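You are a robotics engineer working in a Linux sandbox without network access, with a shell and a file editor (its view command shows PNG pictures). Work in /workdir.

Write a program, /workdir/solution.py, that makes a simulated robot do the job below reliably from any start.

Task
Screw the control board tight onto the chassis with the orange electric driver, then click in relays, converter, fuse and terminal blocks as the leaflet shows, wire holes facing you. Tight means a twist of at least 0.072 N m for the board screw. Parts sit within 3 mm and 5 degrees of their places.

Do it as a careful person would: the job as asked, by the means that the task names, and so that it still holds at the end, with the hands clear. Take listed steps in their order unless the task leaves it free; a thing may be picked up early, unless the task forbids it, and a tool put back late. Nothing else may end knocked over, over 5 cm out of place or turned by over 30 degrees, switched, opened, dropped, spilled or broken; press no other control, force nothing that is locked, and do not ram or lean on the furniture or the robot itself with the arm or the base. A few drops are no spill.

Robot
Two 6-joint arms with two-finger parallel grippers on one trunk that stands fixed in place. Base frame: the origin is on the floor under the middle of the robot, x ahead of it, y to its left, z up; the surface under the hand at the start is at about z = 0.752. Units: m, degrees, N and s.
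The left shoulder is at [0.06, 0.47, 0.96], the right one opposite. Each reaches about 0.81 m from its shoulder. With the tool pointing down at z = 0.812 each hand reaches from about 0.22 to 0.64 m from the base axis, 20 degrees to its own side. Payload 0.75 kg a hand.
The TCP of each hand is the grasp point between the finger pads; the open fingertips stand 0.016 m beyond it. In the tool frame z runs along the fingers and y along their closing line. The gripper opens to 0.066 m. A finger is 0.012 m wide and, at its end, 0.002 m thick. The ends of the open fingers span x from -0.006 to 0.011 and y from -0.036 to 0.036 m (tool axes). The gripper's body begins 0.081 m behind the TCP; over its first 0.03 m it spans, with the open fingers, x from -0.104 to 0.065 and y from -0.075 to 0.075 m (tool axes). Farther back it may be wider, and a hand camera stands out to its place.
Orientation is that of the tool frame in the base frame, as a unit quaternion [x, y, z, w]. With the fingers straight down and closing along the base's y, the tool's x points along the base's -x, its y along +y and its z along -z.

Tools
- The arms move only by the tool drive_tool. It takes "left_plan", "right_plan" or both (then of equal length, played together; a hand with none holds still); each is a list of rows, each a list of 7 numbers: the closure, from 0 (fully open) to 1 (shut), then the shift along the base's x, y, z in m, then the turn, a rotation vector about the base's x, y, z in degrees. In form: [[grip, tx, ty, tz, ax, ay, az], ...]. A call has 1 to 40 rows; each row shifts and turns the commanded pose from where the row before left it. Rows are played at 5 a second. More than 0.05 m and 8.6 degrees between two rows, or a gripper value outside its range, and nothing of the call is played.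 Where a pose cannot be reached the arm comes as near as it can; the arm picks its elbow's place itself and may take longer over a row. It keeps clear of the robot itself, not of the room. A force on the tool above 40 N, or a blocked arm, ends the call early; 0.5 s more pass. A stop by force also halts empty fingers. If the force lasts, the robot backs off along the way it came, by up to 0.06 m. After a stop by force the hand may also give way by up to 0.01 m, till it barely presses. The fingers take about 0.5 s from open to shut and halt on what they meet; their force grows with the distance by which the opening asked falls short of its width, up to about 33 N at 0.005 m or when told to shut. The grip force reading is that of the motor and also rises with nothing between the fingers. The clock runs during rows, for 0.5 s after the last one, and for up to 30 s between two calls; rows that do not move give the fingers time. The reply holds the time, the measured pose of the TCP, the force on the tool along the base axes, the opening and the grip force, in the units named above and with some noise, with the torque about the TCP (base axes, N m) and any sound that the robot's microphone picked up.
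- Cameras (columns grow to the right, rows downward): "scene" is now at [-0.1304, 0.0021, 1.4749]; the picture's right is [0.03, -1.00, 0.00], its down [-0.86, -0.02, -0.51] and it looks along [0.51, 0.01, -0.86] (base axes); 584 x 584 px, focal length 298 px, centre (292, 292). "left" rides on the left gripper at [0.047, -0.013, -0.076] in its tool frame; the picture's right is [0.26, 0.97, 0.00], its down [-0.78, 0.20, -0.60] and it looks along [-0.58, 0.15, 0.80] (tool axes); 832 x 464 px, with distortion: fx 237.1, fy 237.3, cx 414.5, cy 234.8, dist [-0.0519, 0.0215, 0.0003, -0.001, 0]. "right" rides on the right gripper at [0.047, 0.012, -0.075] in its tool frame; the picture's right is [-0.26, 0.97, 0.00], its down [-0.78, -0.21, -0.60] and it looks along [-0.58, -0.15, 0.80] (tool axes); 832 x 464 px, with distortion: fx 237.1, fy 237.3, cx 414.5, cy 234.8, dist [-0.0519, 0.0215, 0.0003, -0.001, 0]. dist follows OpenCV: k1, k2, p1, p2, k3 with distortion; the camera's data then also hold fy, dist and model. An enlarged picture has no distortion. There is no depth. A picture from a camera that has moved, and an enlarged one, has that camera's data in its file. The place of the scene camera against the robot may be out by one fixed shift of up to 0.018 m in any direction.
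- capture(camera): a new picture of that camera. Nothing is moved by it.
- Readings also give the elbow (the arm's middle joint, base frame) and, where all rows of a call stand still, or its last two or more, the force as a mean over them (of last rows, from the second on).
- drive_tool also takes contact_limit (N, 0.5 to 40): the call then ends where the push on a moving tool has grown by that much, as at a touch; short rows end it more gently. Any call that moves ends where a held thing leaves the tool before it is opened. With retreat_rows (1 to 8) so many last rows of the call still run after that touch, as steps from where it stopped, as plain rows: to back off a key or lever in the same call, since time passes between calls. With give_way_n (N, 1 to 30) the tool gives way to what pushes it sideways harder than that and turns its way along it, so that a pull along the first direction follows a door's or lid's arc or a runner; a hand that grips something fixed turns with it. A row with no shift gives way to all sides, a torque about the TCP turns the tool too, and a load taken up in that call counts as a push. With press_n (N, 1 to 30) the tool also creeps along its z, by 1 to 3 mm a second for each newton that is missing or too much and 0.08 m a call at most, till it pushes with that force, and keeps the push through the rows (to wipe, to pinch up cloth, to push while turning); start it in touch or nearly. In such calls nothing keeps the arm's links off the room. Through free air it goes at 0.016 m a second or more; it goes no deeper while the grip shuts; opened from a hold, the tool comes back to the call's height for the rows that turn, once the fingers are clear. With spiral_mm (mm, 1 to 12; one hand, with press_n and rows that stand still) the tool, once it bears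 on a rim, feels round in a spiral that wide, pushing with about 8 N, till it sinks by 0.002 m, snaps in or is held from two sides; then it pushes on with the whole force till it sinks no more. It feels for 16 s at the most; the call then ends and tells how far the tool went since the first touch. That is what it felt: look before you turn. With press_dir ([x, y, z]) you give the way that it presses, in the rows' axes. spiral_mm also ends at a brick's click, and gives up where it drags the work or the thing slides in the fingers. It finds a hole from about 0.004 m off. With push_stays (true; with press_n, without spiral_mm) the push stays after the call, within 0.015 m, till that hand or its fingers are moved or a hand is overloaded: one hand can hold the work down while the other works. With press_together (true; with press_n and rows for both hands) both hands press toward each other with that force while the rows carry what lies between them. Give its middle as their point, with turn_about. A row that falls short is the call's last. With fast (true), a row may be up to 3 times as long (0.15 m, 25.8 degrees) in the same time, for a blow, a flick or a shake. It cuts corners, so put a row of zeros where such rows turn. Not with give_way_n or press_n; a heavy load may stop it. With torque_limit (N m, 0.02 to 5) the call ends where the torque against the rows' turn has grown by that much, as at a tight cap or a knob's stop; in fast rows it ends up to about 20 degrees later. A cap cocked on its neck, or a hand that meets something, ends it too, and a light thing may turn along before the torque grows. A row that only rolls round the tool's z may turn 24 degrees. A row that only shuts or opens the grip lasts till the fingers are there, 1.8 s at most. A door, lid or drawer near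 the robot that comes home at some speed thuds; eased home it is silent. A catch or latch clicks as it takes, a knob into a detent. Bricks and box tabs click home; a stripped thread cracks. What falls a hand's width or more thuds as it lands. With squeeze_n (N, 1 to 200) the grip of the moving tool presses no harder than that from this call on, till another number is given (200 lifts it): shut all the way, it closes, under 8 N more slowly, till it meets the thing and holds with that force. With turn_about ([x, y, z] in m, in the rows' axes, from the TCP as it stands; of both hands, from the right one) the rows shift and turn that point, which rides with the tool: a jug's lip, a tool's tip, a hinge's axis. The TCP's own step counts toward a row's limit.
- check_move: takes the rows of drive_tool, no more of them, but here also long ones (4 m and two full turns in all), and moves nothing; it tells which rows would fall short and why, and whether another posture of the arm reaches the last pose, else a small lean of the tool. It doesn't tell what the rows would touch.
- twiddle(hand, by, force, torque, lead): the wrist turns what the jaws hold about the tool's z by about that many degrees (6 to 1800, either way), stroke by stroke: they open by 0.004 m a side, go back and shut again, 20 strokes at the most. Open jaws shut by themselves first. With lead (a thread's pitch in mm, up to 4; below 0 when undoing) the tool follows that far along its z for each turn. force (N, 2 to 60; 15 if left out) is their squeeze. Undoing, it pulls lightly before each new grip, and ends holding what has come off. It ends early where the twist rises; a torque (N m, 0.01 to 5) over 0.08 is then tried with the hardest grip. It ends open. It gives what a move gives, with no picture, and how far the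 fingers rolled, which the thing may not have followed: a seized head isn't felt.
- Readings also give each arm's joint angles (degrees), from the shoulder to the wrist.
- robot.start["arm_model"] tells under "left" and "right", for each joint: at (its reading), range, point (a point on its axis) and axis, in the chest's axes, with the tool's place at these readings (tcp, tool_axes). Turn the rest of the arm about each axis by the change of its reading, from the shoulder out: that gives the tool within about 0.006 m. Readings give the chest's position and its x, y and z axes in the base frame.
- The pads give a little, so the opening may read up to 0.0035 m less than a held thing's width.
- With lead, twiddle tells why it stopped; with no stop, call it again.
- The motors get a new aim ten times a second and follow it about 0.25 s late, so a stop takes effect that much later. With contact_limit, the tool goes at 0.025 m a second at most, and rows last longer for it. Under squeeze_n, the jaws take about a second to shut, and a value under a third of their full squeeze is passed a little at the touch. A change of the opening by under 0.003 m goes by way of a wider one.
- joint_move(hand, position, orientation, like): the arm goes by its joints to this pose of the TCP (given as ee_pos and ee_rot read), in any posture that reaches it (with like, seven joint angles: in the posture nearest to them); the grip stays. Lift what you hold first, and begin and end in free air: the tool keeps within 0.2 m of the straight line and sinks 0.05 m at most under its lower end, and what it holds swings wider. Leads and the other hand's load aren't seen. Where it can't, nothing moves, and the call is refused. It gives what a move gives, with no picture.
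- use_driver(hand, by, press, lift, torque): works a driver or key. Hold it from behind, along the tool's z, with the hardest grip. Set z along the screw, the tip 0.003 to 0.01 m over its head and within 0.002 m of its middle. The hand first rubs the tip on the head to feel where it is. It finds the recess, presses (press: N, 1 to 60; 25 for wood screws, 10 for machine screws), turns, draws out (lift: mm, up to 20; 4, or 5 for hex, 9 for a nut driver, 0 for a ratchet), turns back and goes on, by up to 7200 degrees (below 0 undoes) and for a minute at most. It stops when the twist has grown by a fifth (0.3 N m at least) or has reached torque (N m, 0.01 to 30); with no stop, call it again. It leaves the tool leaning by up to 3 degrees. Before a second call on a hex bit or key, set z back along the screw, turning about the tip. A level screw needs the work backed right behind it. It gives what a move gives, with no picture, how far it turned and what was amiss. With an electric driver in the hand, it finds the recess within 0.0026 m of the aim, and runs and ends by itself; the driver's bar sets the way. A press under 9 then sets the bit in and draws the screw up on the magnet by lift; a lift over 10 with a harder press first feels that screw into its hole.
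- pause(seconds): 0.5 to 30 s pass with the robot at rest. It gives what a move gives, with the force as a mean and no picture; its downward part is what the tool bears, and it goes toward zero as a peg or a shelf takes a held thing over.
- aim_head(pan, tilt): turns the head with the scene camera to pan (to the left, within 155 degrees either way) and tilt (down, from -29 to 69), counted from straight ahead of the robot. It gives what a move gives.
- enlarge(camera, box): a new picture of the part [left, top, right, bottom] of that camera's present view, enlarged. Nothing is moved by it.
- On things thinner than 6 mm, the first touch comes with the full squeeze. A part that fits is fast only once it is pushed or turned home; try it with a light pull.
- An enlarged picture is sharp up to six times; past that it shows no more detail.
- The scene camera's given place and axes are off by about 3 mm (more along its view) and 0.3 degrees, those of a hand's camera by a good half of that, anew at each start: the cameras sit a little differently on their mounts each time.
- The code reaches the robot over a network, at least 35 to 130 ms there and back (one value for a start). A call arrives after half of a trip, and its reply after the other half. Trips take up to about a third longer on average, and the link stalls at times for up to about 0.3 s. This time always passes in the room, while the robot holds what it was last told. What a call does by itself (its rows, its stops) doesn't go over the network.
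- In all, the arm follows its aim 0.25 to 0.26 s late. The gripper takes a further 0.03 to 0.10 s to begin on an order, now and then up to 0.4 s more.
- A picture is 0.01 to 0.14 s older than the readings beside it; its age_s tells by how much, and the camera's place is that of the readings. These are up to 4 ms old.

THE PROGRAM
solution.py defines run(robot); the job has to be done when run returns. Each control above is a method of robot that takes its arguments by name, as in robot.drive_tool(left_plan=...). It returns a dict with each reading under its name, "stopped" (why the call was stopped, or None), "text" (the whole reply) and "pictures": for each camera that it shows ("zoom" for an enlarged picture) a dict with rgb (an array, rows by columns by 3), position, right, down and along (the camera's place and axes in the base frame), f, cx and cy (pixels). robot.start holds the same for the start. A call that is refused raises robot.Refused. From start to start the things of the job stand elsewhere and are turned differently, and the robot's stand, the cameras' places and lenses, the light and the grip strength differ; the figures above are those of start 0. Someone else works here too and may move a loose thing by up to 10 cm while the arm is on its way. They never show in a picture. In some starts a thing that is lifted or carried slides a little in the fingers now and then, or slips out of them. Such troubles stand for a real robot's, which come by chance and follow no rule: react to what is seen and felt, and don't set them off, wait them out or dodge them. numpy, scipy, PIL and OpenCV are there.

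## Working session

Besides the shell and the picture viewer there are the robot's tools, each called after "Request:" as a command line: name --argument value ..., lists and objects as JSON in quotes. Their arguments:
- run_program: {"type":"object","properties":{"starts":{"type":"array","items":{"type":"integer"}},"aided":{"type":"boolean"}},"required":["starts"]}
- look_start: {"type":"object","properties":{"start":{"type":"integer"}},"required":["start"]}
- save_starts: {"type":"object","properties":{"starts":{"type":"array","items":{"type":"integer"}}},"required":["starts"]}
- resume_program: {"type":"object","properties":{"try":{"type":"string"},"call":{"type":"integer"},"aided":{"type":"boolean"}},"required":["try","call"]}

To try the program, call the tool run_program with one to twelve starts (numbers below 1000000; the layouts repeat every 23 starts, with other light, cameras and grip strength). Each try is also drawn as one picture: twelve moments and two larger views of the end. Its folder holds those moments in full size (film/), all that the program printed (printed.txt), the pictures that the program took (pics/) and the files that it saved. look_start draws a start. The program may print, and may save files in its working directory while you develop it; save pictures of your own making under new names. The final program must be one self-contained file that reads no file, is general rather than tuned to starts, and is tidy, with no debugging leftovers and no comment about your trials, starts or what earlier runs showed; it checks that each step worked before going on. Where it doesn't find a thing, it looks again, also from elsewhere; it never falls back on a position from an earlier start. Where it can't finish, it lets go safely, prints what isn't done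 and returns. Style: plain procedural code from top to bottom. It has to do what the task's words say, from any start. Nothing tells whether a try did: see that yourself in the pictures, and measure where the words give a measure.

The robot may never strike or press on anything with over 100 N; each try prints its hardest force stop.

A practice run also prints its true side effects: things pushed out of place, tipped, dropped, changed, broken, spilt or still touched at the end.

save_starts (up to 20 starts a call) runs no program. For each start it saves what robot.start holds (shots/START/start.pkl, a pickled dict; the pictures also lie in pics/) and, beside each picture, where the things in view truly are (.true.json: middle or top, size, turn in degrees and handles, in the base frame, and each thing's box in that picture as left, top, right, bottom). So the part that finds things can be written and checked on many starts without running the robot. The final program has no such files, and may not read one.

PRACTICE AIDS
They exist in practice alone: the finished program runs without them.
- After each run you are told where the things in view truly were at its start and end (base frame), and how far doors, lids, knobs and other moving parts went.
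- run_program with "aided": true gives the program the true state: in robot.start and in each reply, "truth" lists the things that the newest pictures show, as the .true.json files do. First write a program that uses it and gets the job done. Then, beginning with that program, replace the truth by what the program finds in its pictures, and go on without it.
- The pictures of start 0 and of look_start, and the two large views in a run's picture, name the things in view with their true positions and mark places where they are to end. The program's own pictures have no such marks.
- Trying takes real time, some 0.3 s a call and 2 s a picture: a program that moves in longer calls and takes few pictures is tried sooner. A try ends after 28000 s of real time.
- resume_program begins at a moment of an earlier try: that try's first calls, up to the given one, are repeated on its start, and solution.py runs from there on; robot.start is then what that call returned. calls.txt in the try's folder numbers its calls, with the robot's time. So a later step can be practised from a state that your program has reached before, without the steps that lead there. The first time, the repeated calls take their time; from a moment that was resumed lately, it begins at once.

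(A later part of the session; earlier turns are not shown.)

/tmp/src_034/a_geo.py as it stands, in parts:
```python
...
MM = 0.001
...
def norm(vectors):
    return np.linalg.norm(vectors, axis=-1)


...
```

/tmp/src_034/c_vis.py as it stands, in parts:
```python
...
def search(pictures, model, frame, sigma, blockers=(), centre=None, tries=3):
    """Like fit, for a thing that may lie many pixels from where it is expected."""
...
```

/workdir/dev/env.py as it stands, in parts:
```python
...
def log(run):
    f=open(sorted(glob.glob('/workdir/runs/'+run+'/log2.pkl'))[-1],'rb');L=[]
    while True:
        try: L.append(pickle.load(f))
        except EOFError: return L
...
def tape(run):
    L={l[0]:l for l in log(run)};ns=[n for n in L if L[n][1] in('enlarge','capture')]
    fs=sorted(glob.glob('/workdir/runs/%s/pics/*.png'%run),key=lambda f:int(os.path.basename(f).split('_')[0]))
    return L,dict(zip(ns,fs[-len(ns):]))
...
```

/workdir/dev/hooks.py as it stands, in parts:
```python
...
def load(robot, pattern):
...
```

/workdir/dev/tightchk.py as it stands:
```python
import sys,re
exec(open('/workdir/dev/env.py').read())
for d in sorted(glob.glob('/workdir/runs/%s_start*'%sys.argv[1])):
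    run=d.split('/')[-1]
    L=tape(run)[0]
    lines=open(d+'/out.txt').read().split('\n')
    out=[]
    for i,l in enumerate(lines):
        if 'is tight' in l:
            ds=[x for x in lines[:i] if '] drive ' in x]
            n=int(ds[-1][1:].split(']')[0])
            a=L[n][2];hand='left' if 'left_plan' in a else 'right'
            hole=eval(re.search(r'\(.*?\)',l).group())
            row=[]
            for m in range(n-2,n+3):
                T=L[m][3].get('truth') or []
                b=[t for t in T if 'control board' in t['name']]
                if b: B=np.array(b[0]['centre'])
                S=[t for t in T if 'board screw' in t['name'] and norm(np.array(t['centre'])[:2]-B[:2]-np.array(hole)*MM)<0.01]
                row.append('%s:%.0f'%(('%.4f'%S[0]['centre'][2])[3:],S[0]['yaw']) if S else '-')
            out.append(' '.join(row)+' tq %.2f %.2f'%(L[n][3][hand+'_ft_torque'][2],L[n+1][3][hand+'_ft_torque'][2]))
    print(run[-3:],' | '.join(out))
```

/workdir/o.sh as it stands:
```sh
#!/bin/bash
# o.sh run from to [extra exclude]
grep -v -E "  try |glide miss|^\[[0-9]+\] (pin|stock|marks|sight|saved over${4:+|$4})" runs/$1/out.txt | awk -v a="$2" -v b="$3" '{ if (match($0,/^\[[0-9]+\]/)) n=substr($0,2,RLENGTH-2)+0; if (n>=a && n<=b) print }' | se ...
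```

Request:
run_program --starts '[175,176,177,178,179,180,181,182,183,184,185,186]' --aided true

```text
start 175: the program ran to its end; ended at 912 s after 688 calls; force stops 0; side effects: none; picture: runs/041_start175/film.png
truly, at the start (base frame, m): control board middle [0.341, 0.277, 0.775], turned -91.0 degrees; board screw middle [0.263, -0.146, 0.75], turned 38.0 degrees; board screw middle [0.397, -0.524, 0.75], turned 39.0 degrees; board screw middle [0.533, -0.21, 0.75], turned -176.0 degrees; board screw middle [0.419, -0.33, 0.754], turned 74.0 degrees; blue relay middle [0.625, 0.145, 0.757], turned 41.0 degrees; yellow relay middle [0.573, -0.057, 0.757], turned -77.0 degrees; yellow relay middle [0.745, 0.287, 0.757], turned 156.0 degrees; blue relay middle [0.554, 0.29, 0.761], turned 126.0 degrees; white converter middle [0.469, 0.456, 0.749], turned -46.0 degrees; red fuse carrier middle [0.462, 0.122, 0.753], turned 77.0 degrees; grey terminal block middle [0.36, -0.37, 0.751], turned 0.0 degrees; green terminal block middle [0.572, -0.168, 0.751], turned -68.0 degrees; orange terminal block middle [0.345, -0.222, 0.751], turned -115.0 degrees; relay tray middle [0.52, 0.272, 0.744], turned -90.0 degrees; control chassis middle [0.43, -0.05, 0.765], turned -90.0 degrees
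truly, at the end (base frame, m): control board middle [0.43, -0.05, 0.785], turned -90.0 degrees; board screw middle [0.367, -0.15, 0.766], turned 22.0 degrees; blue relay middle [0.478, -0.106, 0.792], turned -90.0 degrees; yellow relay middle [0.478, -0.031, 0.792], turned -90.0 degrees; yellow relay middle [0.478, -0.069, 0.792], turned -90.0 degrees; blue relay middle [0.478, 0.006, 0.792], turned -90.0 degrees; white converter middle [0.428, 0.008, 0.784], turned -90.0 degrees; red fuse carrier middle [0.428, -0.105, 0.787], turned -90.0 degrees; grey terminal block middle [0.373, -0.056, 0.786], turned -90.0 degrees; green terminal block middle [0.373, -0.002, 0.786], turned -90.0 degrees; orange terminal block middle [0.373, -0.102, 0.786], turned -90.0 degrees; cross screwdriver middle [0.575, -0.424, 0.841], turned -90.0 degrees
truly, parts that move: way bar (green end pushed in: it drives in; red: o slides from -5 (shut) to 5 (open) mm: 5 at the start, 5 to 5 on the way, 5 at the end; electric cross screwdriver shaft turns from 0 (shut) to 360 (open) degrees: -0 at the start, -11787.5 to -0 on the way, -11787.5 at the end
done 23 of 23

start 176: the program ran to its end; ended at 1110 s after 782 calls; force stops 0; side effects: none; picture: runs/041_start176/film.png
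truly, at the start (base frame, m): control board middle [0.389, 0.331, 0.775], turned -100.0 degrees; board screw middle [0.359, -0.476, 0.75], turned -147.0 degrees; board screw middle [0.447, -0.268, 0.754], turned 106.0 degrees; board screw middle [0.397, -0.291, 0.75], turned -26.0 degrees; board screw middle [0.543, -0.387, 0.75], turned 71.0 degrees; blue relay middle [0.504, 0.502, 0.757], turned -56.0 degrees; yellow relay middle [0.552, 0.23, 0.761], turned -90.0 degrees; yellow relay middle [0.684, 0.338, 0.757], turned -33.0 degrees; blue relay middle [0.605, 0.385, 0.761], turned -167.0 degrees; white converter middle [0.739, 0.386, 0.749], turned 175.0 degrees; red fuse carrier middle [0.619, 0.008, 0.753], turned -127.0 degrees; grey terminal block middle [0.34, -0.135, 0.751], turned 154.0 degrees; green terminal block middle [0.337, -0.381, 0.751], turned -48.0 degrees; orange terminal block middle [0.401, -0.222, 0.751], turned -94.0 degrees; control chassis middle [0.48, 0.0, 0.765], turned -90.0 degrees; relay tray middle [0.585, 0.32, 0.744], turned -90.0 degrees
truly, at the end (base frame, m): control board middle [0.48, 0.0, 0.785], turned -90.0 degrees; board screw middle [0.417, -0.1, 0.766], turned 145.0 degrees; board screw middle [0.543, 0.1, 0.766], turned 8.0 degrees; board screw middle [0.417, 0.1, 0.766], turned -119.0 degrees; board screw middle [0.543, -0.1, 0.766], turned 21.0 degrees; blue relay middle [0.528, -0.056, 0.792], turned -90.0 degrees; yellow relay middle [0.528, -0.019, 0.792], turned -90.0 degrees; yellow relay middle [0.528, 0.019, 0.792], turned -90.0 degrees; blue relay middle [0.528, 0.056, 0.792], turned -90.0 degrees; white converter middle [0.478, 0.058, 0.784], turned -90.0 degrees; red fuse carrier middle [0.478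, -0.055, 0.787], turned -91.0 degrees; grey terminal block middle [0.423, -0.006, 0.786], turned -90.0 degrees; green terminal block middle [0.423, 0.048, 0.786], turned -90.0 degrees; orange terminal block middle [0.423, -0.052, 0.786], turned -90.0 degrees
truly, parts that move: way bar (green end pushed in: it drives in; red: o slides from -5 (shut) to 5 (open) mm: 5 at the start, 5 to 5 on the way, 5 at the end; electric cross screwdriver shaft turns from 0 (shut) to 360 (open) degrees: -0 at the start, -14306.7 to -0 on the way, -14306.7 at the end
done 23 of 23

start 177: the program ran to its end; ended at 1003 s after 702 calls; force stops 0; side effects: none; picture: runs/041_start177/film.png
truly, at the start (base frame, m): control board middle [0.389, 0.288, 0.775], turned -81.0 degrees; board screw middle [0.445, -0.286, 0.754], turned -20.0 degrees; board screw middle [0.318, -0.195, 0.75], turned -44.0 degrees; board screw middle [0.304, -0.084, 0.75], turned -172.0 degrees; board screw middle [0.472, -0.389, 0.754], turned 14.0 degrees; blue relay middle [0.424, 0.461, 0.757], turned 113.0 degrees; yellow relay middle [0.612, 0.125, 0.757], turned -172.0 degrees; yellow relay middle [0.708, 0.395, 0.757], turned 157.0 degrees; blue relay middle [0.708, 0.255, 0.757], turned 122.0 degrees; white converter middle [0.568, 0.354, 0.753], turned 142.0 degrees; red fuse carrier middle [0.612, -0.037, 0.753], turned 91.0 degrees; grey terminal block middle [0.42, -0.171, 0.751], turned 32.0 degrees; green terminal block middle [0.543, -0.311, 0.751], turned 169.0 degrees; orange terminal block middle [0.317, -0.369, 0.751], turned -138.0 degrees; control chassis middle [0.48, 0.0, 0.765], turned -90.0 degrees; electric cross screwdriver middle [0.624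, -0.288, 0.899], turned -90.0 degrees
truly, at the end (base frame, m): control board middle [0.479, 0.0, 0.785], turned -90.0 degrees; board screw middle [0.417, 0.1, 0.766], turned -136.0 degrees; board screw middle [0.417, -0.1, 0.766], turned -136.0 degrees; board screw middle [0.543, 0.1, 0.766], turned 82.0 degrees; board screw middle [0.543, -0.1, 0.766], turned -109.0 degrees; blue relay middle [0.527, 0.056, 0.792], turned -90.0 degrees; yellow relay middle [0.527, -0.019, 0.792], turned -91.0 degrees; yellow relay middle [0.527, 0.019, 0.792], turned -90.0 degrees; blue relay middle [0.527, -0.056, 0.792], turned -90.0 degrees; white converter middle [0.477, 0.058, 0.784], turned -90.0 degrees; red fuse carrier middle [0.477, -0.055, 0.787], turned -91.0 degrees; grey terminal block middle [0.422, -0.006, 0.786], turned -90.0 degrees; green terminal block middle [0.422, 0.048, 0.786], turned -90.0 degrees; orange terminal block middle [0.422, -0.052, 0.786], turned -90.0 degrees
truly, parts that move: way bar (green end pushed in: it drives in; red: o slides from -5 (shut) to 5 (open) mm: 5 at the start, 5 to 5 on the way, 5 at the end; electric cross screwdriver shaft turns from 0 (shut) to 360 (open) degrees: -0 at the start, -11404.7 to -0 on the way, -11404.7 at the end
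done 23 of 23
While trying to click in the yellow relay at (48.3, 19): the yellow relay isn't where it was seen

start 178: the program ran to its end; ended at 1056 s after 760 calls; force stops 0; side effects: none; picture: runs/041_start178/film.png
truly, at the start (base frame, m): control board middle [0.401, 0.355, 0.775], turned -75.0 degrees; board screw middle [0.356, -0.368, 0.75], turned -115.0 degrees; board screw middle [0.541, -0.235, 0.75], turned 124.0 degrees; blue relay middle [0.631, 0.078, 0.757], turned 20.0 degrees; yellow relay middle [0.601, 0.299, 0.761], turned 173.0 degrees; yellow relay middle [0.459, 0.557, 0.757], turned -83.0 degrees; blue relay middle [0.612, 0.55, 0.757], turned 130.0 degrees; white converter middle [0.58, 0.387, 0.753], turned 98.0 degrees; red fuse carrier middle [0.636, 0.18, 0.753], turned -104.0 degrees; grey terminal block middle [0.633, 0.031, 0.751], turned 113.0 degrees; green terminal block middle [0.548, -0.329, 0.751], turned -142.0 degrees; orange terminal block middle [0.315, -0.309, 0.751], turned 104.0 degrees; electric cross screwdriver middle [0.624, -0.237, 0.899], turned -90.0 degrees; terminal tray middle [0.456, -0.278, 0.744], turned -93.0 degrees; way bar (green end pushed in: it drives in; red: o middle [0.619, -0.237, 0.848], slid to 0.005 (shut -0.005, open 0.005); control chassis middle [0.48, 0.05, 0.765], turned -90.0 degrees
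truly, at the end (base frame, m): control board middle [0.48, 0.051, 0.785], turned -90.0 degrees; board screw middle [0.543, -0.05, 0.766], turned -2.0 degrees; board screw middle [0.417, -0.05, 0.766], turned 18.0 degrees; blue relay middle [0.528, -0.005, 0.792], turned -90.0 degrees; yellow relay middle [0.528, 0.032, 0.792], turned -90.0 degrees; yellow relay middle [0.528, 0.07, 0.792], turned -90.0 degrees; blue relay middle [0.528, 0.107, 0.792], turned -90.0 degrees; white converter middle [0.478, 0.109, 0.784], turned -90.0 degrees; red fuse carrier middle [0.478, -0.004, 0.787], turned -90.0 degrees; grey terminal block middle [0.423, 0.045, 0.786], turned -90.0 degrees; green terminal block middle [0.423, 0.099, 0.786], turned -90.0 degrees; orange terminal block middle [0.423, -0.001, 0.786], turned -90.0 degrees
truly, parts that move: way bar (green end pushed in: it drives in; red: o slides from -5 (shut) to 5 (open) mm: 5 at the start, 5 to 5 on the way, 5 at the end; electric cross screwdriver shaft turns from 0 (shut) to 360 (open) degrees: -0 at the start, -13291.6 to -0 on the way, -13291.6 at the end
done 23 of 23
While trying to click in the blue relay at (48.3, -56.3): the blue relay isn't where it was seen
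While trying to click in the converter at (-1.8, 58.1): the converter has left the left hand

start 179: the program ran to its end; ended at 930 s after 670 calls; force stops 0; side effects: none; picture: runs/041_start179/film.png
truly, at the start (base frame, m): control board middle [0.356, 0.31, 0.775], turned -78.0 degrees; board screw middle [0.455, -0.438, 0.75], turned -148.0 degrees; board screw middle [0.539, -0.178, 0.75], turned 35.0 degrees; board screw middle [0.48, -0.265, 0.75], turned 180.0 degrees; board screw middle [0.299, -0.399, 0.75], turned -24.0 degrees; blue relay middle [0.273, 0.139, 0.757], turned 0.0 degrees; yellow relay middle [0.566, 0.247, 0.761], turned 24.0 degrees; yellow relay middle [0.594, 0.503, 0.757], turned 14.0 degrees; blue relay middle [0.707, 0.292, 0.757], turned -68.0 degrees; white converter middle [0.582, 0.093, 0.749], turned -163.0 degrees; red fuse carrier middle [0.609, -0.008, 0.753], turned -74.0 degrees; grey terminal block middle [0.498, -0.33, 0.751], turned -60.0 degrees; green terminal block middle [0.573, -0.104, 0.751], turned 68.0 degrees; orange terminal block middle [0.503, -0.408, 0.751], turned 66.0 degrees; control chassis middle [0.43, 0.0, 0.765], turned -90.0 degrees; electric cross screwdriver middle [0.574, -0.287, 0.899], turned -90.0 degrees
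truly, at the end (base frame, m): control board middle [0.43, 0.001, 0.785], turned -90.0 degrees; board screw middle [0.367, 0.1, 0.766], turned 2.0 degrees; board screw middle [0.493, 0.1, 0.766], turned 35.0 degrees; board screw middle [0.367, -0.1, 0.766], turned -95.0 degrees; blue relay middle [0.478, 0.057, 0.792], turned -90.0 degrees; yellow relay middle [0.478, -0.018, 0.792], turned -91.0 degrees; yellow relay middle [0.478, 0.02, 0.792], turned -90.0 degrees; blue relay middle [0.478, -0.055, 0.792], turned -90.0 degrees; white converter middle [0.428, 0.059, 0.784], turned -90.0 degrees; red fuse carrier middle [0.428, -0.054, 0.787], turned -91.0 degrees; grey terminal block middle [0.373, -0.005, 0.786], turned -91.0 degrees; green terminal block middle [0.373, 0.049, 0.786], turned -90.0 degrees; orange terminal block middle [0.373, -0.051, 0.786], turned -89.0 degrees
truly, parts that move: way bar (green end pushed in: it drives in; red: o slides from -5 (shut) to 5 (open) mm: 5 at the start, 5 to 5 on the way, 5 at the end; electric cross screwdriver shaft turns from 0 (shut) to 360 (open) degrees: -0 at the start, -10787.1 to -0 on the way, -10787.1 at the end
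done 23 of 23
While trying to click in the green terminal block at (-57, 48): the green terminal block isn't where it was seen

start 180: the program ran to its end; ended at 994 s after 722 calls; force stops 0; side effects: none; picture: runs/041_start180/film.png
truly, at the start (base frame, m): control board middle [0.413, 0.45, 0.775], turned -87.0 degrees; board screw middle [0.354, -0.049, 0.75], turned -52.0 degrees; board screw middle [0.355, -0.016, 0.75], turned -103.0 degrees; board screw middle [0.421, -0.109, 0.75], turned 180.0 degrees; board screw middle [0.571, -0.069, 0.75], turned 171.0 degrees; blue relay middle [0.523, 0.645, 0.757], turned -32.0 degrees; yellow relay middle [0.736, 0.394, 0.757], turned -145.0 degrees; yellow relay middle [0.605, 0.417, 0.761], turned -122.0 degrees; blue relay middle [0.559, 0.511, 0.761], turned -47.0 degrees; white converter middle [0.642, 0.196, 0.749], turned 131.0 degrees; red fuse carrier middle [0.339, 0.17, 0.753], turned -140.0 degrees; grey terminal block middle [0.357, -0.276, 0.751], turned -72.0 degrees; green terminal block middle [0.48, -0.387, 0.751], turned 179.0 degrees; orange terminal block middle [0.546, -0.338, 0.751], turned 41.0 degrees; control chassis middle [0.48, 0.1, 0.765], turned -90.0 degrees; electric cross screwdriver middle [0.624, -0.188, 0.899], turned -90.0 degrees
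truly, at the end (base frame, m): control board middle [0.48, 0.1, 0.785], turned -90.0 degrees; board screw middle [0.417, 0.2, 0.766], turned -165.0 degrees; board screw middle [0.543, 0.2, 0.766], turned 106.0 degrees; board screw middle [0.543, 0.0, 0.766], turned 119.0 degrees; board screw middle [0.417, 0.0, 0.766], turned 27.0 degrees; blue relay middle [0.528, 0.156, 0.792], turned -90.0 degrees; yellow relay middle [0.528, 0.081, 0.792], turned -90.0 degrees; yellow relay middle [0.528, 0.119, 0.792], turned -89.0 degrees; blue relay middle [0.528, 0.044, 0.792], turned -90.0 degrees; white converter middle [0.478, 0.158, 0.784], turned -90.0 degrees; red fuse carrier middle [0.478, 0.045, 0.787], turned -90.0 degrees; grey terminal block middle [0.423, 0.094, 0.786], turned -90.0 degrees; green terminal block middle [0.423, 0.148, 0.786], turned -90.0 degrees; orange terminal block middle [0.423, 0.048, 0.786], turned -90.0 degrees; board rest middle [0.413, 0.45, 0.75], turned -87.0 degrees
truly, parts that move: way bar (green end pushed in: it drives in; red: o slides from -5 (shut) to 5 (open) mm: 5 at the start, 5 to 5 on the way, 5 at the end; electric cross screwdriver shaft turns from 0 (shut) to 360 (open) degrees: -0 at the start, -0 to -0 on the way, -0 at the end
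done 23 of 23
While trying to click in the blue relay at (48.3, 56.3): the blue relay isn't where it was seen

start 181: the program ran to its end; ended at 1022 s after 734 calls; force stops 0; side effects: none; picture: runs/041_start181/film.png
truly, at the start (base frame, m): control board middle [0.421, 0.313, 0.775], turned -91.0 degrees; board screw middle [0.605, -0.184, 0.75], turned 127.0 degrees; board screw middle [0.395, -0.387, 0.75], turned 137.0 degrees; board screw middle [0.298, -0.28, 0.75], turned 43.0 degrees; blue relay middle [0.604, 0.402, 0.761], turned 92.0 degrees; yellow relay middle [0.614, 0.22, 0.761], turned -138.0 degrees; yellow relay middle [0.597, 0.534, 0.757], turned 5.0 degrees; blue relay middle [0.754, 0.329, 0.757], turned 103.0 degrees; white converter middle [0.681, 0.448, 0.749], turned 61.0 degrees; red fuse carrier middle [0.574, 0.173, 0.753], turned -43.0 degrees; grey terminal block middle [0.351, -0.116, 0.751], turned -123.0 degrees; green terminal block middle [0.396, -0.313, 0.751], turned 176.0 degrees; orange terminal block middle [0.364, -0.163, 0.751], turned 155.0 degrees; control chassis middle [0.48, 0.0, 0.765], turned -90.0 degrees; electric cross screwdriver middle [0.624, -0.288, 0.899], turned -90.0 degrees; terminal tray middle [0.465, -0.32, 0.744], turned -90.0 degrees
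truly, at the end (base frame, m): control board middle [0.48, 0.0, 0.785], turned -90.0 degrees; board screw middle [0.417, -0.1, 0.766], turned 75.0 degrees; blue relay middle [0.528, 0.057, 0.792], turned -91.0 degrees; yellow relay middle [0.528, 0.019, 0.792], turned -90.0 degrees; yellow relay middle [0.528, -0.018, 0.792], turned -90.0 degrees; blue relay middle [0.528, -0.056, 0.792], turned -90.0 degrees; white converter middle [0.478, 0.058, 0.784], turned -90.0 degrees; red fuse carrier middle [0.478, -0.055, 0.788], turned -90.0 degrees; grey terminal block middle [0.423, -0.006, 0.786], turned -89.0 degrees; green terminal block middle [0.423, 0.048, 0.786], turned -90.0 degrees; orange terminal block middle [0.423, -0.052, 0.786], turned -90.0 degrees
truly, parts that move: way bar (green end pushed in: it drives in; red: o slides from -5 (shut) to 5 (open) mm: 5 at the start, 5 to 5 on the way, 5 at the end; electric cross screwdriver shaft turns from 0 (shut) to 360 (open) degrees: -0 at the start, -12047.1 to -0 on the way, -12047.1 at the end
done 23 of 23
While trying to click in the blue relay at (48.3, -56.3): the blue relay has left the left hand
While trying to click in the grey terminal block at (-57, -6): the grey terminal block has left the right hand
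While trying to click in the grey terminal block at (-57, -6): the grey terminal block isn't where it was seen

start 182: the program ran to its end; ended at 886 s after 665 calls; force stops 0; side effects: none; picture: runs/041_start182/film.png
truly, at the start (base frame, m): control board middle [0.347, 0.181, 0.775], turned -92.0 degrees; board screw middle [0.556, -0.222, 0.75], turned 173.0 degrees; board screw middle [0.287, -0.614, 0.75], turned -37.0 degrees; board screw middle [0.29, -0.283, 0.75], turned -136.0 degrees; board screw middle [0.483, -0.327, 0.75], turned -36.0 degrees; blue relay middle [0.56, -0.045, 0.757], turned 179.0 degrees; yellow relay middle [0.616, -0.146, 0.757], turned -172.0 degrees; yellow relay middle [0.588, 0.307, 0.757], turned -172.0 degrees; blue relay middle [0.633, 0.08, 0.757], turned 7.0 degrees; white converter middle [0.499, 0.2, 0.753], turned -34.0 degrees; red fuse carrier middle [0.292, -0.017, 0.753], turned 6.0 degrees; grey terminal block middle [0.274, -0.511, 0.751], turned -12.0 degrees; green terminal block middle [0.61, -0.248, 0.751], turned -33.0 degrees; orange terminal block middle [0.341, -0.538, 0.751], turned 129.0 degrees; control chassis middle [0.43, -0.15, 0.765], turned -90.0 degrees; electric cross screwdriver middle [0.574, -0.437, 0.899], turned -90.0 degrees
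truly, at the end (base frame, m): control board middle [0.43, -0.15, 0.785], turned -90.0 degrees; board screw middle [0.367, -0.05, 0.766], turned 157.0 degrees; board screw middle [0.493, -0.25, 0.766], turned -117.0 degrees; blue relay middle [0.478, -0.094, 0.792], turned -90.0 degrees; yellow relay middle [0.477, -0.131, 0.792], turned -91.0 degrees; yellow relay middle [0.478, -0.169, 0.792], turned -89.0 degrees; blue relay middle [0.477, -0.206, 0.792], turned -90.0 degrees; white converter middle [0.428, -0.092, 0.784], turned -90.0 degrees; red fuse carrier middle [0.428, -0.205, 0.787], turned -90.0 degrees; grey terminal block middle [0.373, -0.156, 0.786], turned -90.0 degrees; green terminal block middle [0.373, -0.102, 0.786], turned -90.0 degrees; orange terminal block middle [0.373, -0.202, 0.786], turned -90.0 degrees; cross screwdriver middle [0.575, -0.524, 0.841], turned -90.0 degrees; electric cross screwdriver middle [0.572, -0.44, 0.899], turned -92.0 degrees; terminal tray middle [0.415, -0.47, 0.744], turned -90.0 degrees; way bar (green end pushed in: it drives in; red: o middle [0.568, -0.439, 0.848], slid to 0.005 (shut -0.005, open 0.005)
truly, parts that move: way bar (green end pushed in: it drives in; red: o slides from -5 (shut) to 5 (open) mm: 5 at the start, 5 to 5 on the way, 5 at the end; electric cross screwdriver shaft turns from 0 (shut) to 360 (open) degrees: -0 at the start, -11358.2 to -0 on the way, -11358.2 at the end
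done 23 of 23

start 183: the program ran to its end; ended at 1277 s after 927 calls; force stops 1, the hardest at 40 N; side effects: none; picture: runs/041_start183/film.png
truly, at the start (base frame, m): control board middle [0.418, 0.306, 0.775], turned -93.0 degrees; board screw middle [0.308, -0.248, 0.75], turned -52.0 degrees; board screw middle [0.508, -0.404, 0.75], turned 71.0 degrees; board screw middle [0.444, -0.372, 0.754], turned 179.0 degrees; board screw middle [0.482, -0.173, 0.75], turned -24.0 degrees; blue relay middle [0.327, 0.135, 0.757], turned 115.0 degrees; yellow relay middle [0.609, 0.337, 0.761], turned 84.0 degrees; yellow relay middle [0.604, 0.405, 0.761], turned -68.0 degrees; blue relay middle [0.746, 0.246, 0.757], turned -147.0 degrees; white converter middle [0.705, 0.384, 0.749], turned 56.0 degrees; red fuse carrier middle [0.323, -0.008, 0.753], turned 6.0 degrees; grey terminal block middle [0.338, -0.385, 0.751], turned -14.0 degrees; green terminal block middle [0.631, -0.164, 0.751], turned 154.0 degrees; orange terminal block middle [0.475, -0.394, 0.755], turned 4.0 degrees; control chassis middle [0.48, 0.0, 0.765], turned -90.0 degrees; electric cross screwdriver middle [0.624, -0.288, 0.899], turned -90.0 degrees
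truly, at the end (base frame, m): control board middle [0.48, 0.0, 0.785], turned -90.0 degrees; board screw middle [0.543, -0.1, 0.766], turned 37.0 degrees; board screw middle [0.417, 0.1, 0.766], turned 156.0 degrees; board screw middle [0.417, -0.1, 0.766], turned 151.0 degrees; blue relay middle [0.528, 0.056, 0.793], turned -90.0 degrees; yellow relay middle [0.528, -0.018, 0.792], turned -90.0 degrees; yellow relay middle [0.528, 0.019, 0.792], turned -90.0 degrees; blue relay middle [0.528, -0.056, 0.792], turned -89.0 degrees; white converter middle [0.478, 0.058, 0.784], turned -91.0 degrees; red fuse carrier middle [0.478, -0.055, 0.787], turned -90.0 degrees; grey terminal block middle [0.423, -0.005, 0.786], turned -90.0 degrees; green terminal block middle [0.423, 0.049, 0.786], turned -91.0 degrees; orange terminal block middle [0.423, -0.051, 0.786], turned -90.0 degrees
truly, parts that move: way bar (green end pushed in: it drives in; red: o slides from -5 (shut) to 5 (open) mm: 5 at the start, 5 to 5 on the way, 5 at the end; electric cross screwdriver shaft turns from 0 (shut) to 360 (open) degrees: -0 at the start, -21788.8 to -0 on the way, -21788.8 at the end
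done 23 of 23
While trying to tighten the screw at (63, 100): the screw doesn't get tight

start 184: the program ran to its end; ended at 903 s after 641 calls; force stops 0; side effects: none; picture: runs/041_start184/film.png
truly, at the start (base frame, m): control board middle [0.374, 0.239, 0.775], turned -86.0 degrees; board screw middle [0.487, -0.31, 0.75], turned 18.0 degrees; board screw middle [0.313, -0.168, 0.75], turned 0.0 degrees; board screw middle [0.329, -0.235, 0.75], turned 98.0 degrees; board screw middle [0.499, -0.431, 0.75], turned 150.0 degrees; blue relay middle [0.425, 0.432, 0.757], turned 49.0 degrees; yellow relay middle [0.588, 0.327, 0.761], turned -63.0 degrees; yellow relay middle [0.499, 0.501, 0.757], turned -95.0 degrees; blue relay middle [0.273, -0.005, 0.757], turned 63.0 degrees; white converter middle [0.594, 0.108, 0.749], turned 131.0 degrees; red fuse carrier middle [0.702, 0.248, 0.753], turned -32.0 degrees; grey terminal block middle [0.561, -0.081, 0.751], turned -171.0 degrees; green terminal block middle [0.376, -0.221, 0.751], turned 4.0 degrees; orange terminal block middle [0.589, -0.192, 0.751], turned -65.0 degrees; control chassis middle [0.43, -0.05, 0.765], turned -90.0 degrees; relay tray middle [0.55, 0.295, 0.744], turned -89.0 degrees
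truly, at the end (base frame, m): control board middle [0.431, -0.051, 0.785], turned -90.0 degrees; board screw middle [0.493, 0.05, 0.766], turned 44.0 degrees; board screw middle [0.367, -0.15, 0.766], turned -62.0 degrees; board screw middle [0.367, 0.05, 0.766], turned -61.0 degrees; board screw middle [0.493, -0.15, 0.766], turned -59.0 degrees; blue relay middle [0.479, 0.005, 0.792], turned -90.0 degrees; yellow relay middle [0.479, -0.07, 0.792], turned -90.0 degrees; yellow relay middle [0.479, -0.032, 0.792], turned -90.0 degrees; blue relay middle [0.479, -0.107, 0.792], turned -90.0 degrees; white converter middle [0.429, 0.007, 0.784], turned -90.0 degrees; red fuse carrier middle [0.429, -0.106, 0.787], turned -90.0 degrees; grey terminal block middle [0.374, -0.057, 0.786], turned -90.0 degrees; green terminal block middle [0.374, -0.003, 0.786], turned -90.0 degrees; orange terminal block middle [0.374, -0.103, 0.786], turned -90.0 degrees; cross screwdriver middle [0.575, -0.424, 0.841], turned -90.0 degrees
truly, parts that move: way bar (green end pushed in: it drives in; red: o slides from -5 (shut) to 5 (open) mm: 5 at the start, 5 to 5 on the way, 5 at the end; electric cross screwdriver shaft turns from 0 (shut) to 360 (open) degrees: -0 at the start, -11170.8 to -0 on the way, -11170.8 at the end
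done 23 of 23

start 185: the program ran to its end; ended at 1131 s after 762 calls; force stops 0; side effects: none; picture: runs/041_start185/film.png
truly, at the start (base frame, m): control board middle [0.448, 0.295, 0.775], turned -102.0 degrees; board screw middle [0.377, -0.092, 0.75], turned 133.0 degrees; board screw middle [0.458, -0.408, 0.75], turned 139.0 degrees; board screw middle [0.368, 0.062, 0.75], turned 137.0 degrees; board screw middle [0.44, -0.443, 0.75], turned 134.0 degrees; blue relay middle [0.688, 0.117, 0.757], turned 98.0 degrees; yellow relay middle [0.398, 0.012, 0.757], turned -17.0 degrees; yellow relay middle [0.75, 0.306, 0.757], turned -28.0 degrees; blue relay middle [0.614, 0.486, 0.757], turned 141.0 degrees; white converter middle [0.626, 0.346, 0.753], turned 25.0 degrees; red fuse carrier middle [0.535, 0.497, 0.753], turned 112.0 degrees; grey terminal block middle [0.45, -0.238, 0.751], turned -22.0 degrees; green terminal block middle [0.507, -0.213, 0.755], turned -118.0 degrees; orange terminal block middle [0.366, -0.14, 0.751], turned 171.0 degrees; control chassis middle [0.53, 0.0, 0.765], turned -90.0 degrees; terminal tray middle [0.516, -0.271, 0.744], turned -90.0 degrees
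truly, at the end (base frame, m): control board middle [0.53, 0.0, 0.785], turned -90.0 degrees; board screw middle [0.593, 0.1, 0.766], turned 33.0 degrees; board screw middle [0.467, 0.1, 0.766], turned 38.0 degrees; blue relay middle [0.578, -0.056, 0.792], turned -90.0 degrees; yellow relay middle [0.578, 0.02, 0.792], turned -90.0 degrees; yellow relay middle [0.578, -0.018, 0.792], turned -89.0 degrees; blue relay middle [0.578, 0.056, 0.792], turned -90.0 degrees; white converter middle [0.528, 0.058, 0.784], turned -90.0 degrees; red fuse carrier middle [0.528, -0.055, 0.787], turned -89.0 degrees; grey terminal block middle [0.473, -0.006, 0.786], turned -90.0 degrees; green terminal block middle [0.473, 0.048, 0.786], turned -90.0 degrees; orange terminal block middle [0.473, -0.052, 0.786], turned -90.0 degrees
truly, parts that move: way bar (green end pushed in: it drives in; red: o slides from -5 (shut) to 5 (open) mm: 5 at the start, 5 to 5 on the way, 5 at the end; electric cross screwdriver shaft turns from 0 (shut) to 360 (open) degrees: 0 at the start, -12697.3 to 0 on the way, -12697.3 at the end
done 23 of 23

start 186: the program ran to its end; ended at 1081 s after 753 calls; force stops 0; side effects: none; picture: runs/041_start186/film.png
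truly, at the start (base frame, m): control board middle [0.351, 0.364, 0.775], turned -96.0 degrees; board screw middle [0.389, -0.276, 0.747], turned 98.0 degrees; board screw middle [0.262, -0.013, 0.75], turned 18.0 degrees; board screw middle [0.49, -0.229, 0.75], turned -129.0 degrees; board screw middle [0.574, -0.071, 0.75], turned -171.0 degrees; blue relay middle [0.57, 0.473, 0.761], turned 161.0 degrees; yellow relay middle [0.51, 0.415, 0.761], turned 158.0 degrees; yellow relay middle [0.566, 0.252, 0.757], turned 103.0 degrees; blue relay middle [0.597, -0.001, 0.757], turned -41.0 degrees; white converter middle [0.425, 0.638, 0.749], turned -74.0 degrees; red fuse carrier middle [0.605, 0.174, 0.753], turned 163.0 degrees; grey terminal block middle [0.302, -0.048, 0.751], turned 101.0 degrees; green terminal block middle [0.296, -0.378, 0.751], turned 133.0 degrees; orange terminal block middle [0.359, -0.106, 0.751], turned -35.0 degrees; electric cross screwdriver middle [0.574, -0.188, 0.899], turned -90.0 degrees; control chassis middle [0.43, 0.1, 0.765], turned -90.0 degrees
truly, at the end (base frame, m): control board middle [0.429, 0.1, 0.785], turned -90.0 degrees; board screw middle [0.367, 0.2, 0.766], turned 166.0 degrees; blue relay middle [0.477, 0.156, 0.792], turned -90.0 degrees; yellow relay middle [0.477, 0.119, 0.792], turned -90.0 degrees; yellow relay middle [0.477, 0.082, 0.792], turned -91.0 degrees; blue relay middle [0.477, 0.044, 0.792], turned -90.0 degrees; white converter middle [0.427, 0.158, 0.784], turned -90.0 degrees; red fuse carrier middle [0.428, 0.045, 0.788], turned -90.0 degrees; grey terminal block middle [0.372, 0.094, 0.786], turned -90.0 degrees; green terminal block middle [0.372, 0.148, 0.786], turned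 -90.0 degrees; orange terminal block middle [0.372, 0.048, 0.786], turned -90.0 degrees; board rest middle [0.351, 0.364, 0.75], turned -96.0 degrees
truly, parts that move: way bar (green end pushed in: it drives in; red: o slides from -5 (shut) to 5 (open) mm: 5 at the start, 5 to 5 on the way, 5 at the end; electric cross screwdriver shaft turns from 0 (shut) to 360 (open) degrees: -0 at the start, -11670.3 to -0 on the way, -11670.3 at the end
done 23 of 23
While trying to click in the converter at (-1.8, 58.1): the converter isn't where it was seen
```

```bash
cd /workdir; python3 dev/tightchk.py 041 | grep -E "^18[03]"; for s in 183; do echo "== $s"; grep -E "drive |tight|STEP (9|1[0-3]) |sticks|stopped| tip " runs/041_start$s/out.txt | awk '/STEP 12/{p=1} /STEP 13/{p=0} p||/stopped/' | sed -E 's/\[ +/[/g; s/ +/ /g' | awk '/\] drive /{printf "%s/%s ", $3, $NF; next} {print "\n"$0}' | grep -v '^$' | cut -c1-400; done
```

```text
180 660:43 660:43 660:41 660:30 660:27 tq 0.35 0.02 | 660:156 660:-79 660:169 660:125 660:119 tq 0.25 0.16 | 670:57 660:145 660:-132 660:-162 660:-166 tq 0.35 0.18 | 660:128 660:123 660:112 660:108 660:106 tq 0.41 0.13
183 660:168 660:166 660:161 660:155 660:150 tq 0.22 0.29 | 660:-94 660:121 660:43 660:37 680:37 tq 0.39 0.09 | 660:-115 660:170 660:164 660:158 660:156 tq 0.26 0.04 | 650:132 660:129 650:129 650:126 660:122 tq 0.41 0.38
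== 183
[371] STEP 12 tighten the screw at (63, 100)
[375] load 233 0.936 [-1.05 0.27 -0.71 -0.29 0.11 -0.21] tip [-0.79 0.44 -0.99]
[386] load 227 0.89 [-1.61 0.14 1.15 0.74 0.2 0.18] tip [-1.28 -0.77 0.81]
[393] load 317 0.888 [-0.29 0.06 -0.36 -0.45 0.13 -0.64] tip [-0.09 -0.26 -0.57]
[398] load 321 0.84 [0.11 -0.06 -0.19 0.08 0.08 -0.01] tip [0.25 -0.2 -0.32]
[400] tip 169 0.845 [-0.62 0.24 -0.62]
7.49/0.0] 7.15/0.08] 6.73/0.05] 6.18/0.05] 5.72/0.1] 5.53/0.09] 5.13/-0.05] 4.5/0.04] 4.17/-0.02] 4.04/0.08] 3.71/-0.04] 2.31/0.22] 3.51/0.06] 3.19/0.01] 2.18/0.42] 2.76/0.03] 2.43/0.0] 2.36/0.0] 
[425] load 308 0.798 [-0.45 -0.06 0.11 -0.65 0.48 -0.32] tip [0.34 0.47 -0.68]
[431] tip 154 0.755 [-0.99 -0.07 -0.53]
3.77/0.03] 3.77/0.05] 2.82/0.17] 3.66/0.0] 3.65/0.11] 2.65/0.35] 2.4/0.38] 2.38/0.02] 2.29/0.01] 3.09/0.0] 2.26/0.38] 2.16/0.15] 
[450] load 329 0.855 [0.64 0.32 0.01 0.26 -1.19 -0.23] tip [-1.3 -0.48 1.93]
[456] tip 164 0.816 [-0.8 -0.22 -0.76]
2.38/0.24] 2.46/0.03] 3.22/0.0] 2.34/0.36] 3.31/0.01] 2.29/0.52] 1.98/0.03] 
[473] load 328 0.854 [0.63 0.41 0.39 -0.64 0.7 -0.22] tip [1.77 1.09 -0.74]
[479] tip 157 0.777 [-1.07 -0.2 -0.32]
2.01/0.07] 2.83/0.11] 2.57/-0.04] 1.58/0.05] 1.44/0.05] 2.04/0.1] 1.04/0.21] 1.72/0.06] 0.83/0.19] 1.29/0.13] 
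[496] load 335 0.861 [-0.69 0.48 -0.93 -1.36 -0.21 -1.14] tip [-1.03 0.86 -0.6 ]
While trying to tighten the screw at (63, 100): the screw doesn't get tight
[505] load 161 0.875 [0.01 -0.42 -0.02 -0.33 0.04 -0.39] tip [0.08 -0.51 -0.09]
[513] load 224 0.889 [0.32 0.64 0.04 -0.04 0.01 0.43] tip [0.32 1.4 0.03]
[525] load 232 0.939 [-0.66 -0.22 -1.8 -0.56 0.12 -0.41] tip [-0.36 0.11 -2.1 ]
[529] load 219 0.928 [0.24 0.15 -0.48 0.35 -0.03 0.09] tip [0.18 -0.43 -0.41]
[533] load 213 0.918 [-0.04 0.08 -0.09 -0.06 -0.09 -0.03] tip [-0.25 0.15 0.14]
 # 562 drive_tool {'stopped': 'stopped in row 11 (right hand): the arm was blocked; the commanded pose is now the measured one', 'stopped in row 11 (right hand)': 'the arm was blocked; the commanded pose is now the measured one'}
[571] load 374 0.969 [1.35 -0.21 -0.69 -0.07 -0.96 -1.54] tip [0.98 -5.39 2.56]
[576] load 386 0.948 [0.01 0.15 -0.01 -0.13 0.01 -0.03] tip [0.01 0.09 -0.01]
[578] tip 232 0.889 [0.26 -0.34 0.34]
1.28/0.1] 0.355/0.04] 0.279/0.41] 
The screw at (63, 100) is tight: it twists back with 0.34 N m.
 # 699 drive_tool {'stopped': 'stopped in row 11 (right hand): the force on the tool passed its limit at 40 N (the readings are from after the stop); the commanded pose is now the measured one', 'stopped in row 11 (right hand)': 'the force on the tool passed its limit at 40 N (the readings are from after the stop); the commanded pose is now the measured one'}
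```

```bash
cd /workdir && ./o.sh 041_start183 497 578 "drive|push|dab|settle" | cut -c1-170; echo ......; ./o.sh 041_start183 686 706 | cut -c1-170
```

```text
[500] ring 1.8 -1.76 True
[500] ring 0 0 False
[500] ring 1.22 -0.294 True
While trying to tighten the screw at (63, 100): the screw doesn't get tight
[500] saved trouble t=652 cpu=75
[501] meeting 1.53 [0.44 0. 0.81] 150 [0. 0. 0.11] [-0.03 -1. -0.08]
[505] load 161 0.875 [0.01 -0.42 -0.02 -0.33 0.04 -0.39] tip [0.08 -0.51 -0.09]
[509] offered 120 0.839 [-0.43 0.09 1.15 -0.12 -0.07 -0.05]
[509] bar [1.13 0.03 1.09 -0.77]
[510] meeting 1.03 [0.36 0. 0.81] 105 [0. 0. 0.2] [0.71 0. -0.71]
[513] load 224 0.889 [0.32 0.64 0.04 -0.04 0.01 0.43] tip [0.32 1.4 0.03]
[517] offered 41 0.891 [-0.89 1.58 -0.9 0.25 0.16 0.08]
[520] opening 41.5 42 [0.92 0.56 -0.73 0. 0.52 -0.33]
[525] load 232 0.939 [-0.66 -0.22 -1.8 -0.56 0.12 -0.41] tip [-0.36 0.11 -2.1 ]
[529] load 219 0.928 [0.24 0.15 -0.48 0.35 -0.03 0.09] tip [0.18 -0.43 -0.41]
[533] load 213 0.918 [-0.04 0.08 -0.09 -0.06 -0.09 -0.03] tip [-0.25 0.15 0.14]
[536] deeper [0.43 -1.53 -3.77]
[542] seated driver 241 0.968 [-1.42 -3.5 -0.37 0.75 -1.02 -0.68]
[556] close driver 75 75 1.29 [0.72 -0.09 0.22 0.2 -0.23 0.5 ]
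[558] near 144 0.986 0.972 [-0.29 0.08 -0.11 0.02 -0.03 0.15]
[561] opening 41.5 42 [-0.05 0.8 -0.56 0.16 0.06 -0.04]
 # 562 drive_tool {'stopped': 'stopped in row 11 (right hand): the arm was blocked; the commanded pose is now the measured one', 'stopped in row 11 (right hand)': 'the ar
[562] out of step right [28.23 28.93 107.73 37.93 -44.96 -25.87] [28.01 17.99 106.3 40.58 -41.92 -31.37]
[571] load 374 0.969 [1.35 -0.21 -0.69 -0.07 -0.96 -1.54] tip [0.98 -5.39 2.56]
[576] load 386 0.948 [0.01 0.15 -0.01 -0.13 0.01 -0.03] tip [0.01 0.09 -0.01]
[578] tip 232 0.889 [0.26 -0.34 0.34]
The screw at (63, 100) is tight: it twists back with 0.34 N m.
......
[686] settle miss [0.63 -0.8 0. -0.19 -0.12 -0.14] [-2.1 -2.5 1.5]
[687] opening 26.7 28 [0.29 0.65 0.96 -0.15 0.04 0.07]
[696] load 120 0.916 [-0.74 -0.48 -0.75 -0.07 0.74 0.44] tip [-0.49 -0.35 -0.93]
[698] settle miss [-0.28 -0.13 -0.89 0.15 -0.07 0.02] [0.7 1.3 -2.1]
 # 699 drive_tool {'stopped': 'stopped in row 11 (right hand): the force on the tool passed its limit at 40 N (the readings are from after the stop); the commanded pose i
[699] out of step right [35.41 58.65 50.74 37.24 53.84 -74. ] [35.66 58.82 50.07 36.34 53.79 -73.59]
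[700] push 6 [-0.09 0.28 -0.18 0.63 0.29 -0.06] [-1. -0.4 -0.7]
[700] stir 0 0 [-0.05 0.19 -2.7 ]
 # 701 drive_tool {'heard': 'snap'}
[701] push 11 [0.61 0.18 0.17 -0.09 0.12 -0.38] [-5.2 -5.5 18. ]
[702] push 2 [0.44 0.36 0.27 0.32 0.38 -0.32] [-6.4 -5.3 9.9]
```

```bash
cd /workdir && cat > dev/drivestat.py <<'E'
import sys,re,pickle
exec(open('/workdir/dev/env.py').read())
S=[]
for pat in sys.argv[1:]:
  for d in sorted(glob.glob('/workdir/runs/%s_start*'%pat)):
    if not os.path.exists(d+'/log2.pkl'): continue
    run=d.split('/')[-1]; L={l[0]:l for l in log(run)}
    hole=None;seq=[];last=-9;B=None
    for l in open(d+'/out.txt'):
        if 'STEP' in l and 'tighten' in l: hole=eval(re.search(r'\(.*?\)',l).group())
        if '] drive ' in l:
            n=int(l[1:].split(']')[0]);h=float(l.split()[2])
            if n not in L: continue
            hand='left' if 'left_plan' in L[n][2] else 'right'
            T=L[n][3].get('truth') or []
            b=[t for t in T if 'control board' in t['name']]
            if b: B=np.array(b[0]['centre'])
            s=[t for t in T if B is not None and 'board screw' in t['name'] and norm(np.array(t['centre'])[:2]-B[:2]-np.array(hole)*MM)<0.01]
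            if n!=last+1: seq=[];S.append((run,hole,n,seq))
            last=n
            seq.append((h,L[n][3][hand+'_ft_torque'][2],s[0]['centre'][2] if s else np.nan,s[0]['yaw'] if s else np.nan))
pickle.dump(S,open('/workdir/dev/drives.pkl','wb'));print(len(S))
E
python3 dev/drivestat.py 03[0-7] 040 041 && python3 - <<'E'
import pickle,numpy as np
S=pickle.load(open('/workdir/dev/drives.pkl','rb'))
up=[];dn=[]
for run,hole,n,seq in S:
    a=np.array(seq)
    for i in range(len(a)):
        tw=a[i,1]-np.clip(np.median(np.r_[0,a[:i+1,1]]),0,.07)
        if a[i,2]>=0.7669: up.append((tw,a[i,0],a[i,2],run,n+i))
        elif a[i,2]<0.7669 and tw>0.18: dn.append((a[i,0],tw,run,n+i))
up.sort(reverse=True);print(len(up));[print('%.2f %.2f %.3f'%u[:3],u[3:]) for u in up[:12]]
h=np.array([d[0] for d in dn]);print(len(h),np.percentile(h,[0,1,5,50,95,99,100]))
dn.sort(reverse=True);[print('%.2f %.2f'%u[:2],u[2:]) for u in dn[:16]]
E
```

```text
352
2508
0.14 4.02 0.768 ('031_start90', 229)
0.13 2.32 0.767 ('030_start87', 398)
0.12 -0.53 0.770 ('041_start183', 272)
0.11 5.22 0.770 ('030_start87', 393)
0.11 5.21 0.768 ('040_start172', 386)
0.11 5.09 0.769 ('030_start73', 256)
0.11 4.69 0.768 ('032_start124', 321)
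0.11 4.17 0.767 ('036_start147', 321)
0.11 3.48 0.769 ('032_start123', 229)
0.10 6.45 0.770 ('030_start77', 276)
0.10 5.96 0.770 ('041_start185', 360)
0.10 5.82 0.768 ('036_start149', 341)
298 [-2.7    -2.0812 -1.119   0.2735  2.1545  3.12    3.53  ]
3.53 0.20 ('031_start117', 312)
3.28 0.42 ('031_start117', 313)
3.12 0.30 ('031_start117', 314)
3.12 0.26 ('031_start117', 316)
2.65 0.30 ('041_start183', 439)
2.51 0.20 ('041_start176', 436)
2.46 0.27 ('040_start172', 306)
2.40 0.31 ('041_start183', 440)
2.39 0.43 ('031_start117', 478)
2.36 0.24 ('040_start170', 263)
2.34 0.33 ('041_start183', 465)
2.29 0.49 ('041_start183', 467)
2.26 0.34 ('041_start183', 444)
2.26 0.33 ('036_start149', 386)
2.18 0.37 ('041_start183', 417)
2.15 0.45 ('036_start140', 368)
```

```bash
cd /workdir && awk '{ if (match($0,/^\[[0-9]+\]/)) n=substr($0,2,RLENGTH-2)+0; if (n>=550 && n<=571) print }' runs/041_start183/out.txt | grep -v -E "pin|stock|try" | sed -E 's/\[ +/[/g; s/ +/ /g' | cut -c1-200; python3 - <<'E'
exec(open('/workdir/dev/env.py').read())
L=tape('041_start183')[0]
for n in range(557,569):
    r=L[n][3]
    if 'right_ee_pos' in r and L[n][1] not in ('enlarge','capture'):
        T=[(t['name'][:10],t['centre'],t.get('yaw'),t.get('tilt')) for t in r.get('truth') or [] if 'electric' in t['name'] or 'holder' in t['name']]
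        print(n,L[n][1],r['t'],r['right_ee_pos'],r['right_contact_force'],r['right_ft_torque'],T[:2])
# how the lifts of the driver went elsewhere
import re
M=[]
for d in sorted(glob.glob('/workdir/runs/0[34]*_start*')):
    if not os.path.exists(d+'/out.txt'): continue
    ls=open(d+'/out.txt').read().split('\n');arm=False
    for i,l in enumerate(ls):
        if 'driver plan' in l: arm=True
        if arm and '] opening' in l:
            arm=False
            g=[x for x in ls[i:i+5] if 'glide miss' in x][0]
            v=[float(x) for x in re.findall(r'-?\d+\.\d*',g)]
            M.append((v[2],v[:2],v[6:],d[-12:],l.split()[0]))
M.sort();print(len(M));[print(m) for m in M[:10]];print(np.median([m[0] for m in M]))
E
```

```text
[552] driver plan right 7.54 [0. 0. 0.2] 85 [np.float64(5.6)]
[554] sight again 0 0
[554] sight right 0 0 False [0. 0. 0. 0. 0. 0.] [0. 0. 0.]
[556] close driver 75 75 1.29 [0.72 -0.09 0.22 0.2 -0.23 0.5 ]
[557] glide miss [-1.1 0.63 0.76 -0.22 0.27 -0.28] [-3.2 -1.3 0.6]
[558] near 144 0.986 0.972 [-0.29 0.08 -0.11 0.02 -0.03 0.15]
[559] glide miss [-0.35 1.27 0.63 -0.25 -0.03 0.05] [-2.6 -1.4 1.2]
[560] settle miss [0.48 -0.89 0.05 0.07 -0.05 -0. ] [0.4 -0.1 0.9]
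[561] opening 41.5 42 [-0.05 0.8 -0.56 0.16 0.06 -0.04]
 # 562 drive_tool {'stopped': 'stopped in row 11 (right hand): the arm was blocked; the commanded pose is now the measured one', 'stopped in row 11 (right hand)': 'the arm was blocked; the commanded p
[562] out of step right [28.23 28.93 107.73 37.93 -44.96 -25.87] [28.01 17.99 106.3 40.58 -41.92 -31.37]
[563] glide miss [3.36 1.97 -78.39 -0.99 4.44 -0.43] [0.3 1. -1.7]
[567] sight left 465 0.847 True [-0.2 -0.7 -0.09 -0.1 0.05 -0. ] [-0.19 -0.61 -0.12]
[568] sight again 0 0
[568] sight right 0 0 False [0. 0. 0. 0. 0. 0.] [0. 0. 0.]
[571] load 374 0.969 [1.35 -0.21 -0.69 -0.07 -0.96 -1.54] tip [0.98 -5.39 2.56]
557 drive_tool 734.7 [0.5809, -0.2719, 0.9498] [-3.2, -1.3, 0.6] [0.02, -0.1, -0.03] [('electric c', [0.622, -0.29, 0.899], -90.0, 2)]
559 drive_tool 736.7 [0.6092, -0.2711, 0.9475] [-2.6, -1.4, 1.2] [0.02, -0.12, -0.04] [('electric c', [0.622, -0.29, 0.899], -90.0, 2)]
560 drive_tool 737.5 [0.61, -0.2733, 0.9469] [0.4, -0.1, 0.9] [0.01, -0.06, -0.02] [('electric c', [0.622, -0.29, 0.899], -90.0, 2)]
561 drive_tool 739.0 [0.6101, -0.2732, 0.9467] [-1.2, 0.1, 3.8] [-0.02, 0.27, 0.01] [('electric c', [0.622, -0.29, 0.899], -90.0, 2)]
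562 drive_tool 741.7 [0.6133, -0.2714, 0.949] [0.5, -0.1, -2.7] [0.04, 0.12, 0.0] [('electric c', [0.624, -0.288, 0.9], -90.0, 1)]
563 pause 742.8 [0.6131, -0.2712, 0.9487] [0.3, 1.0, -1.7] [0.03, 0.08, 0.0] [('electric c', [0.624, -0.288, 0.9], -90.0, 1)]
564 joint_move 743.6 [0.613, -0.272, 0.9481] [1.4, 0.9, -4.2] [0.12, -0.38, 0.06] [('electric c', [0.624, -0.289, 0.899], -91.0, 1)]
565 drive_tool 748.5 [0.5289, 0.1019, 0.9947] [-3.8, -3.3, -2.1] [-0.07, 0.1, 0.01] [('electric c', [0.546, 0.097, 0.951], -40.0, 1)]
566 drive_tool 752.5 [0.5292, 0.1021, 0.9951] [-3.6, -2.1, -2.0] [-0.1, 0.07, -0.03] [('electric c', [0.546, 0.097, 0.952], -40.0, 1)]
71
(-78.39, [3.36, 1.97], [0.3, 1.0, -1.7], '041_start183', '[561]')
(-10.42, [-0.84, 1.38], [0.7, 0.2, -5.9], '036_start149', '[236]')
(-8.35, [0.64, -1.06], [-0.1, -0.2, -5.2], '032_start118', '[219]')
(-8.13, [-0.36, 0.6], [2.0, 0.5, -6.3], '041_start185', '[231]')
(-7.96, [-0.85, 0.65], [0.2, 0.7, -5.5], '032_start126', '[274]')
(-7.61, [-0.89, 0.41], [0.0, 0.7, -6.0], '/031_start91', '[241]')
(-7.36, [0.69, -0.02], [0.1, 0.6, -6.6], '040_start166', '[248]')
(-7.35, [1.23, -0.44], [0.4, -0.8, -5.3], '040_start171', '[283]')
(-6.8, [-0.35, -0.88], [0.9, 0.2, -6.2], '/030_start75', '[240]')
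(-6.48, [-0.99, 0.55], [2.1, 1.2, -5.1], '032_start124', '[217]')
-4.67
```

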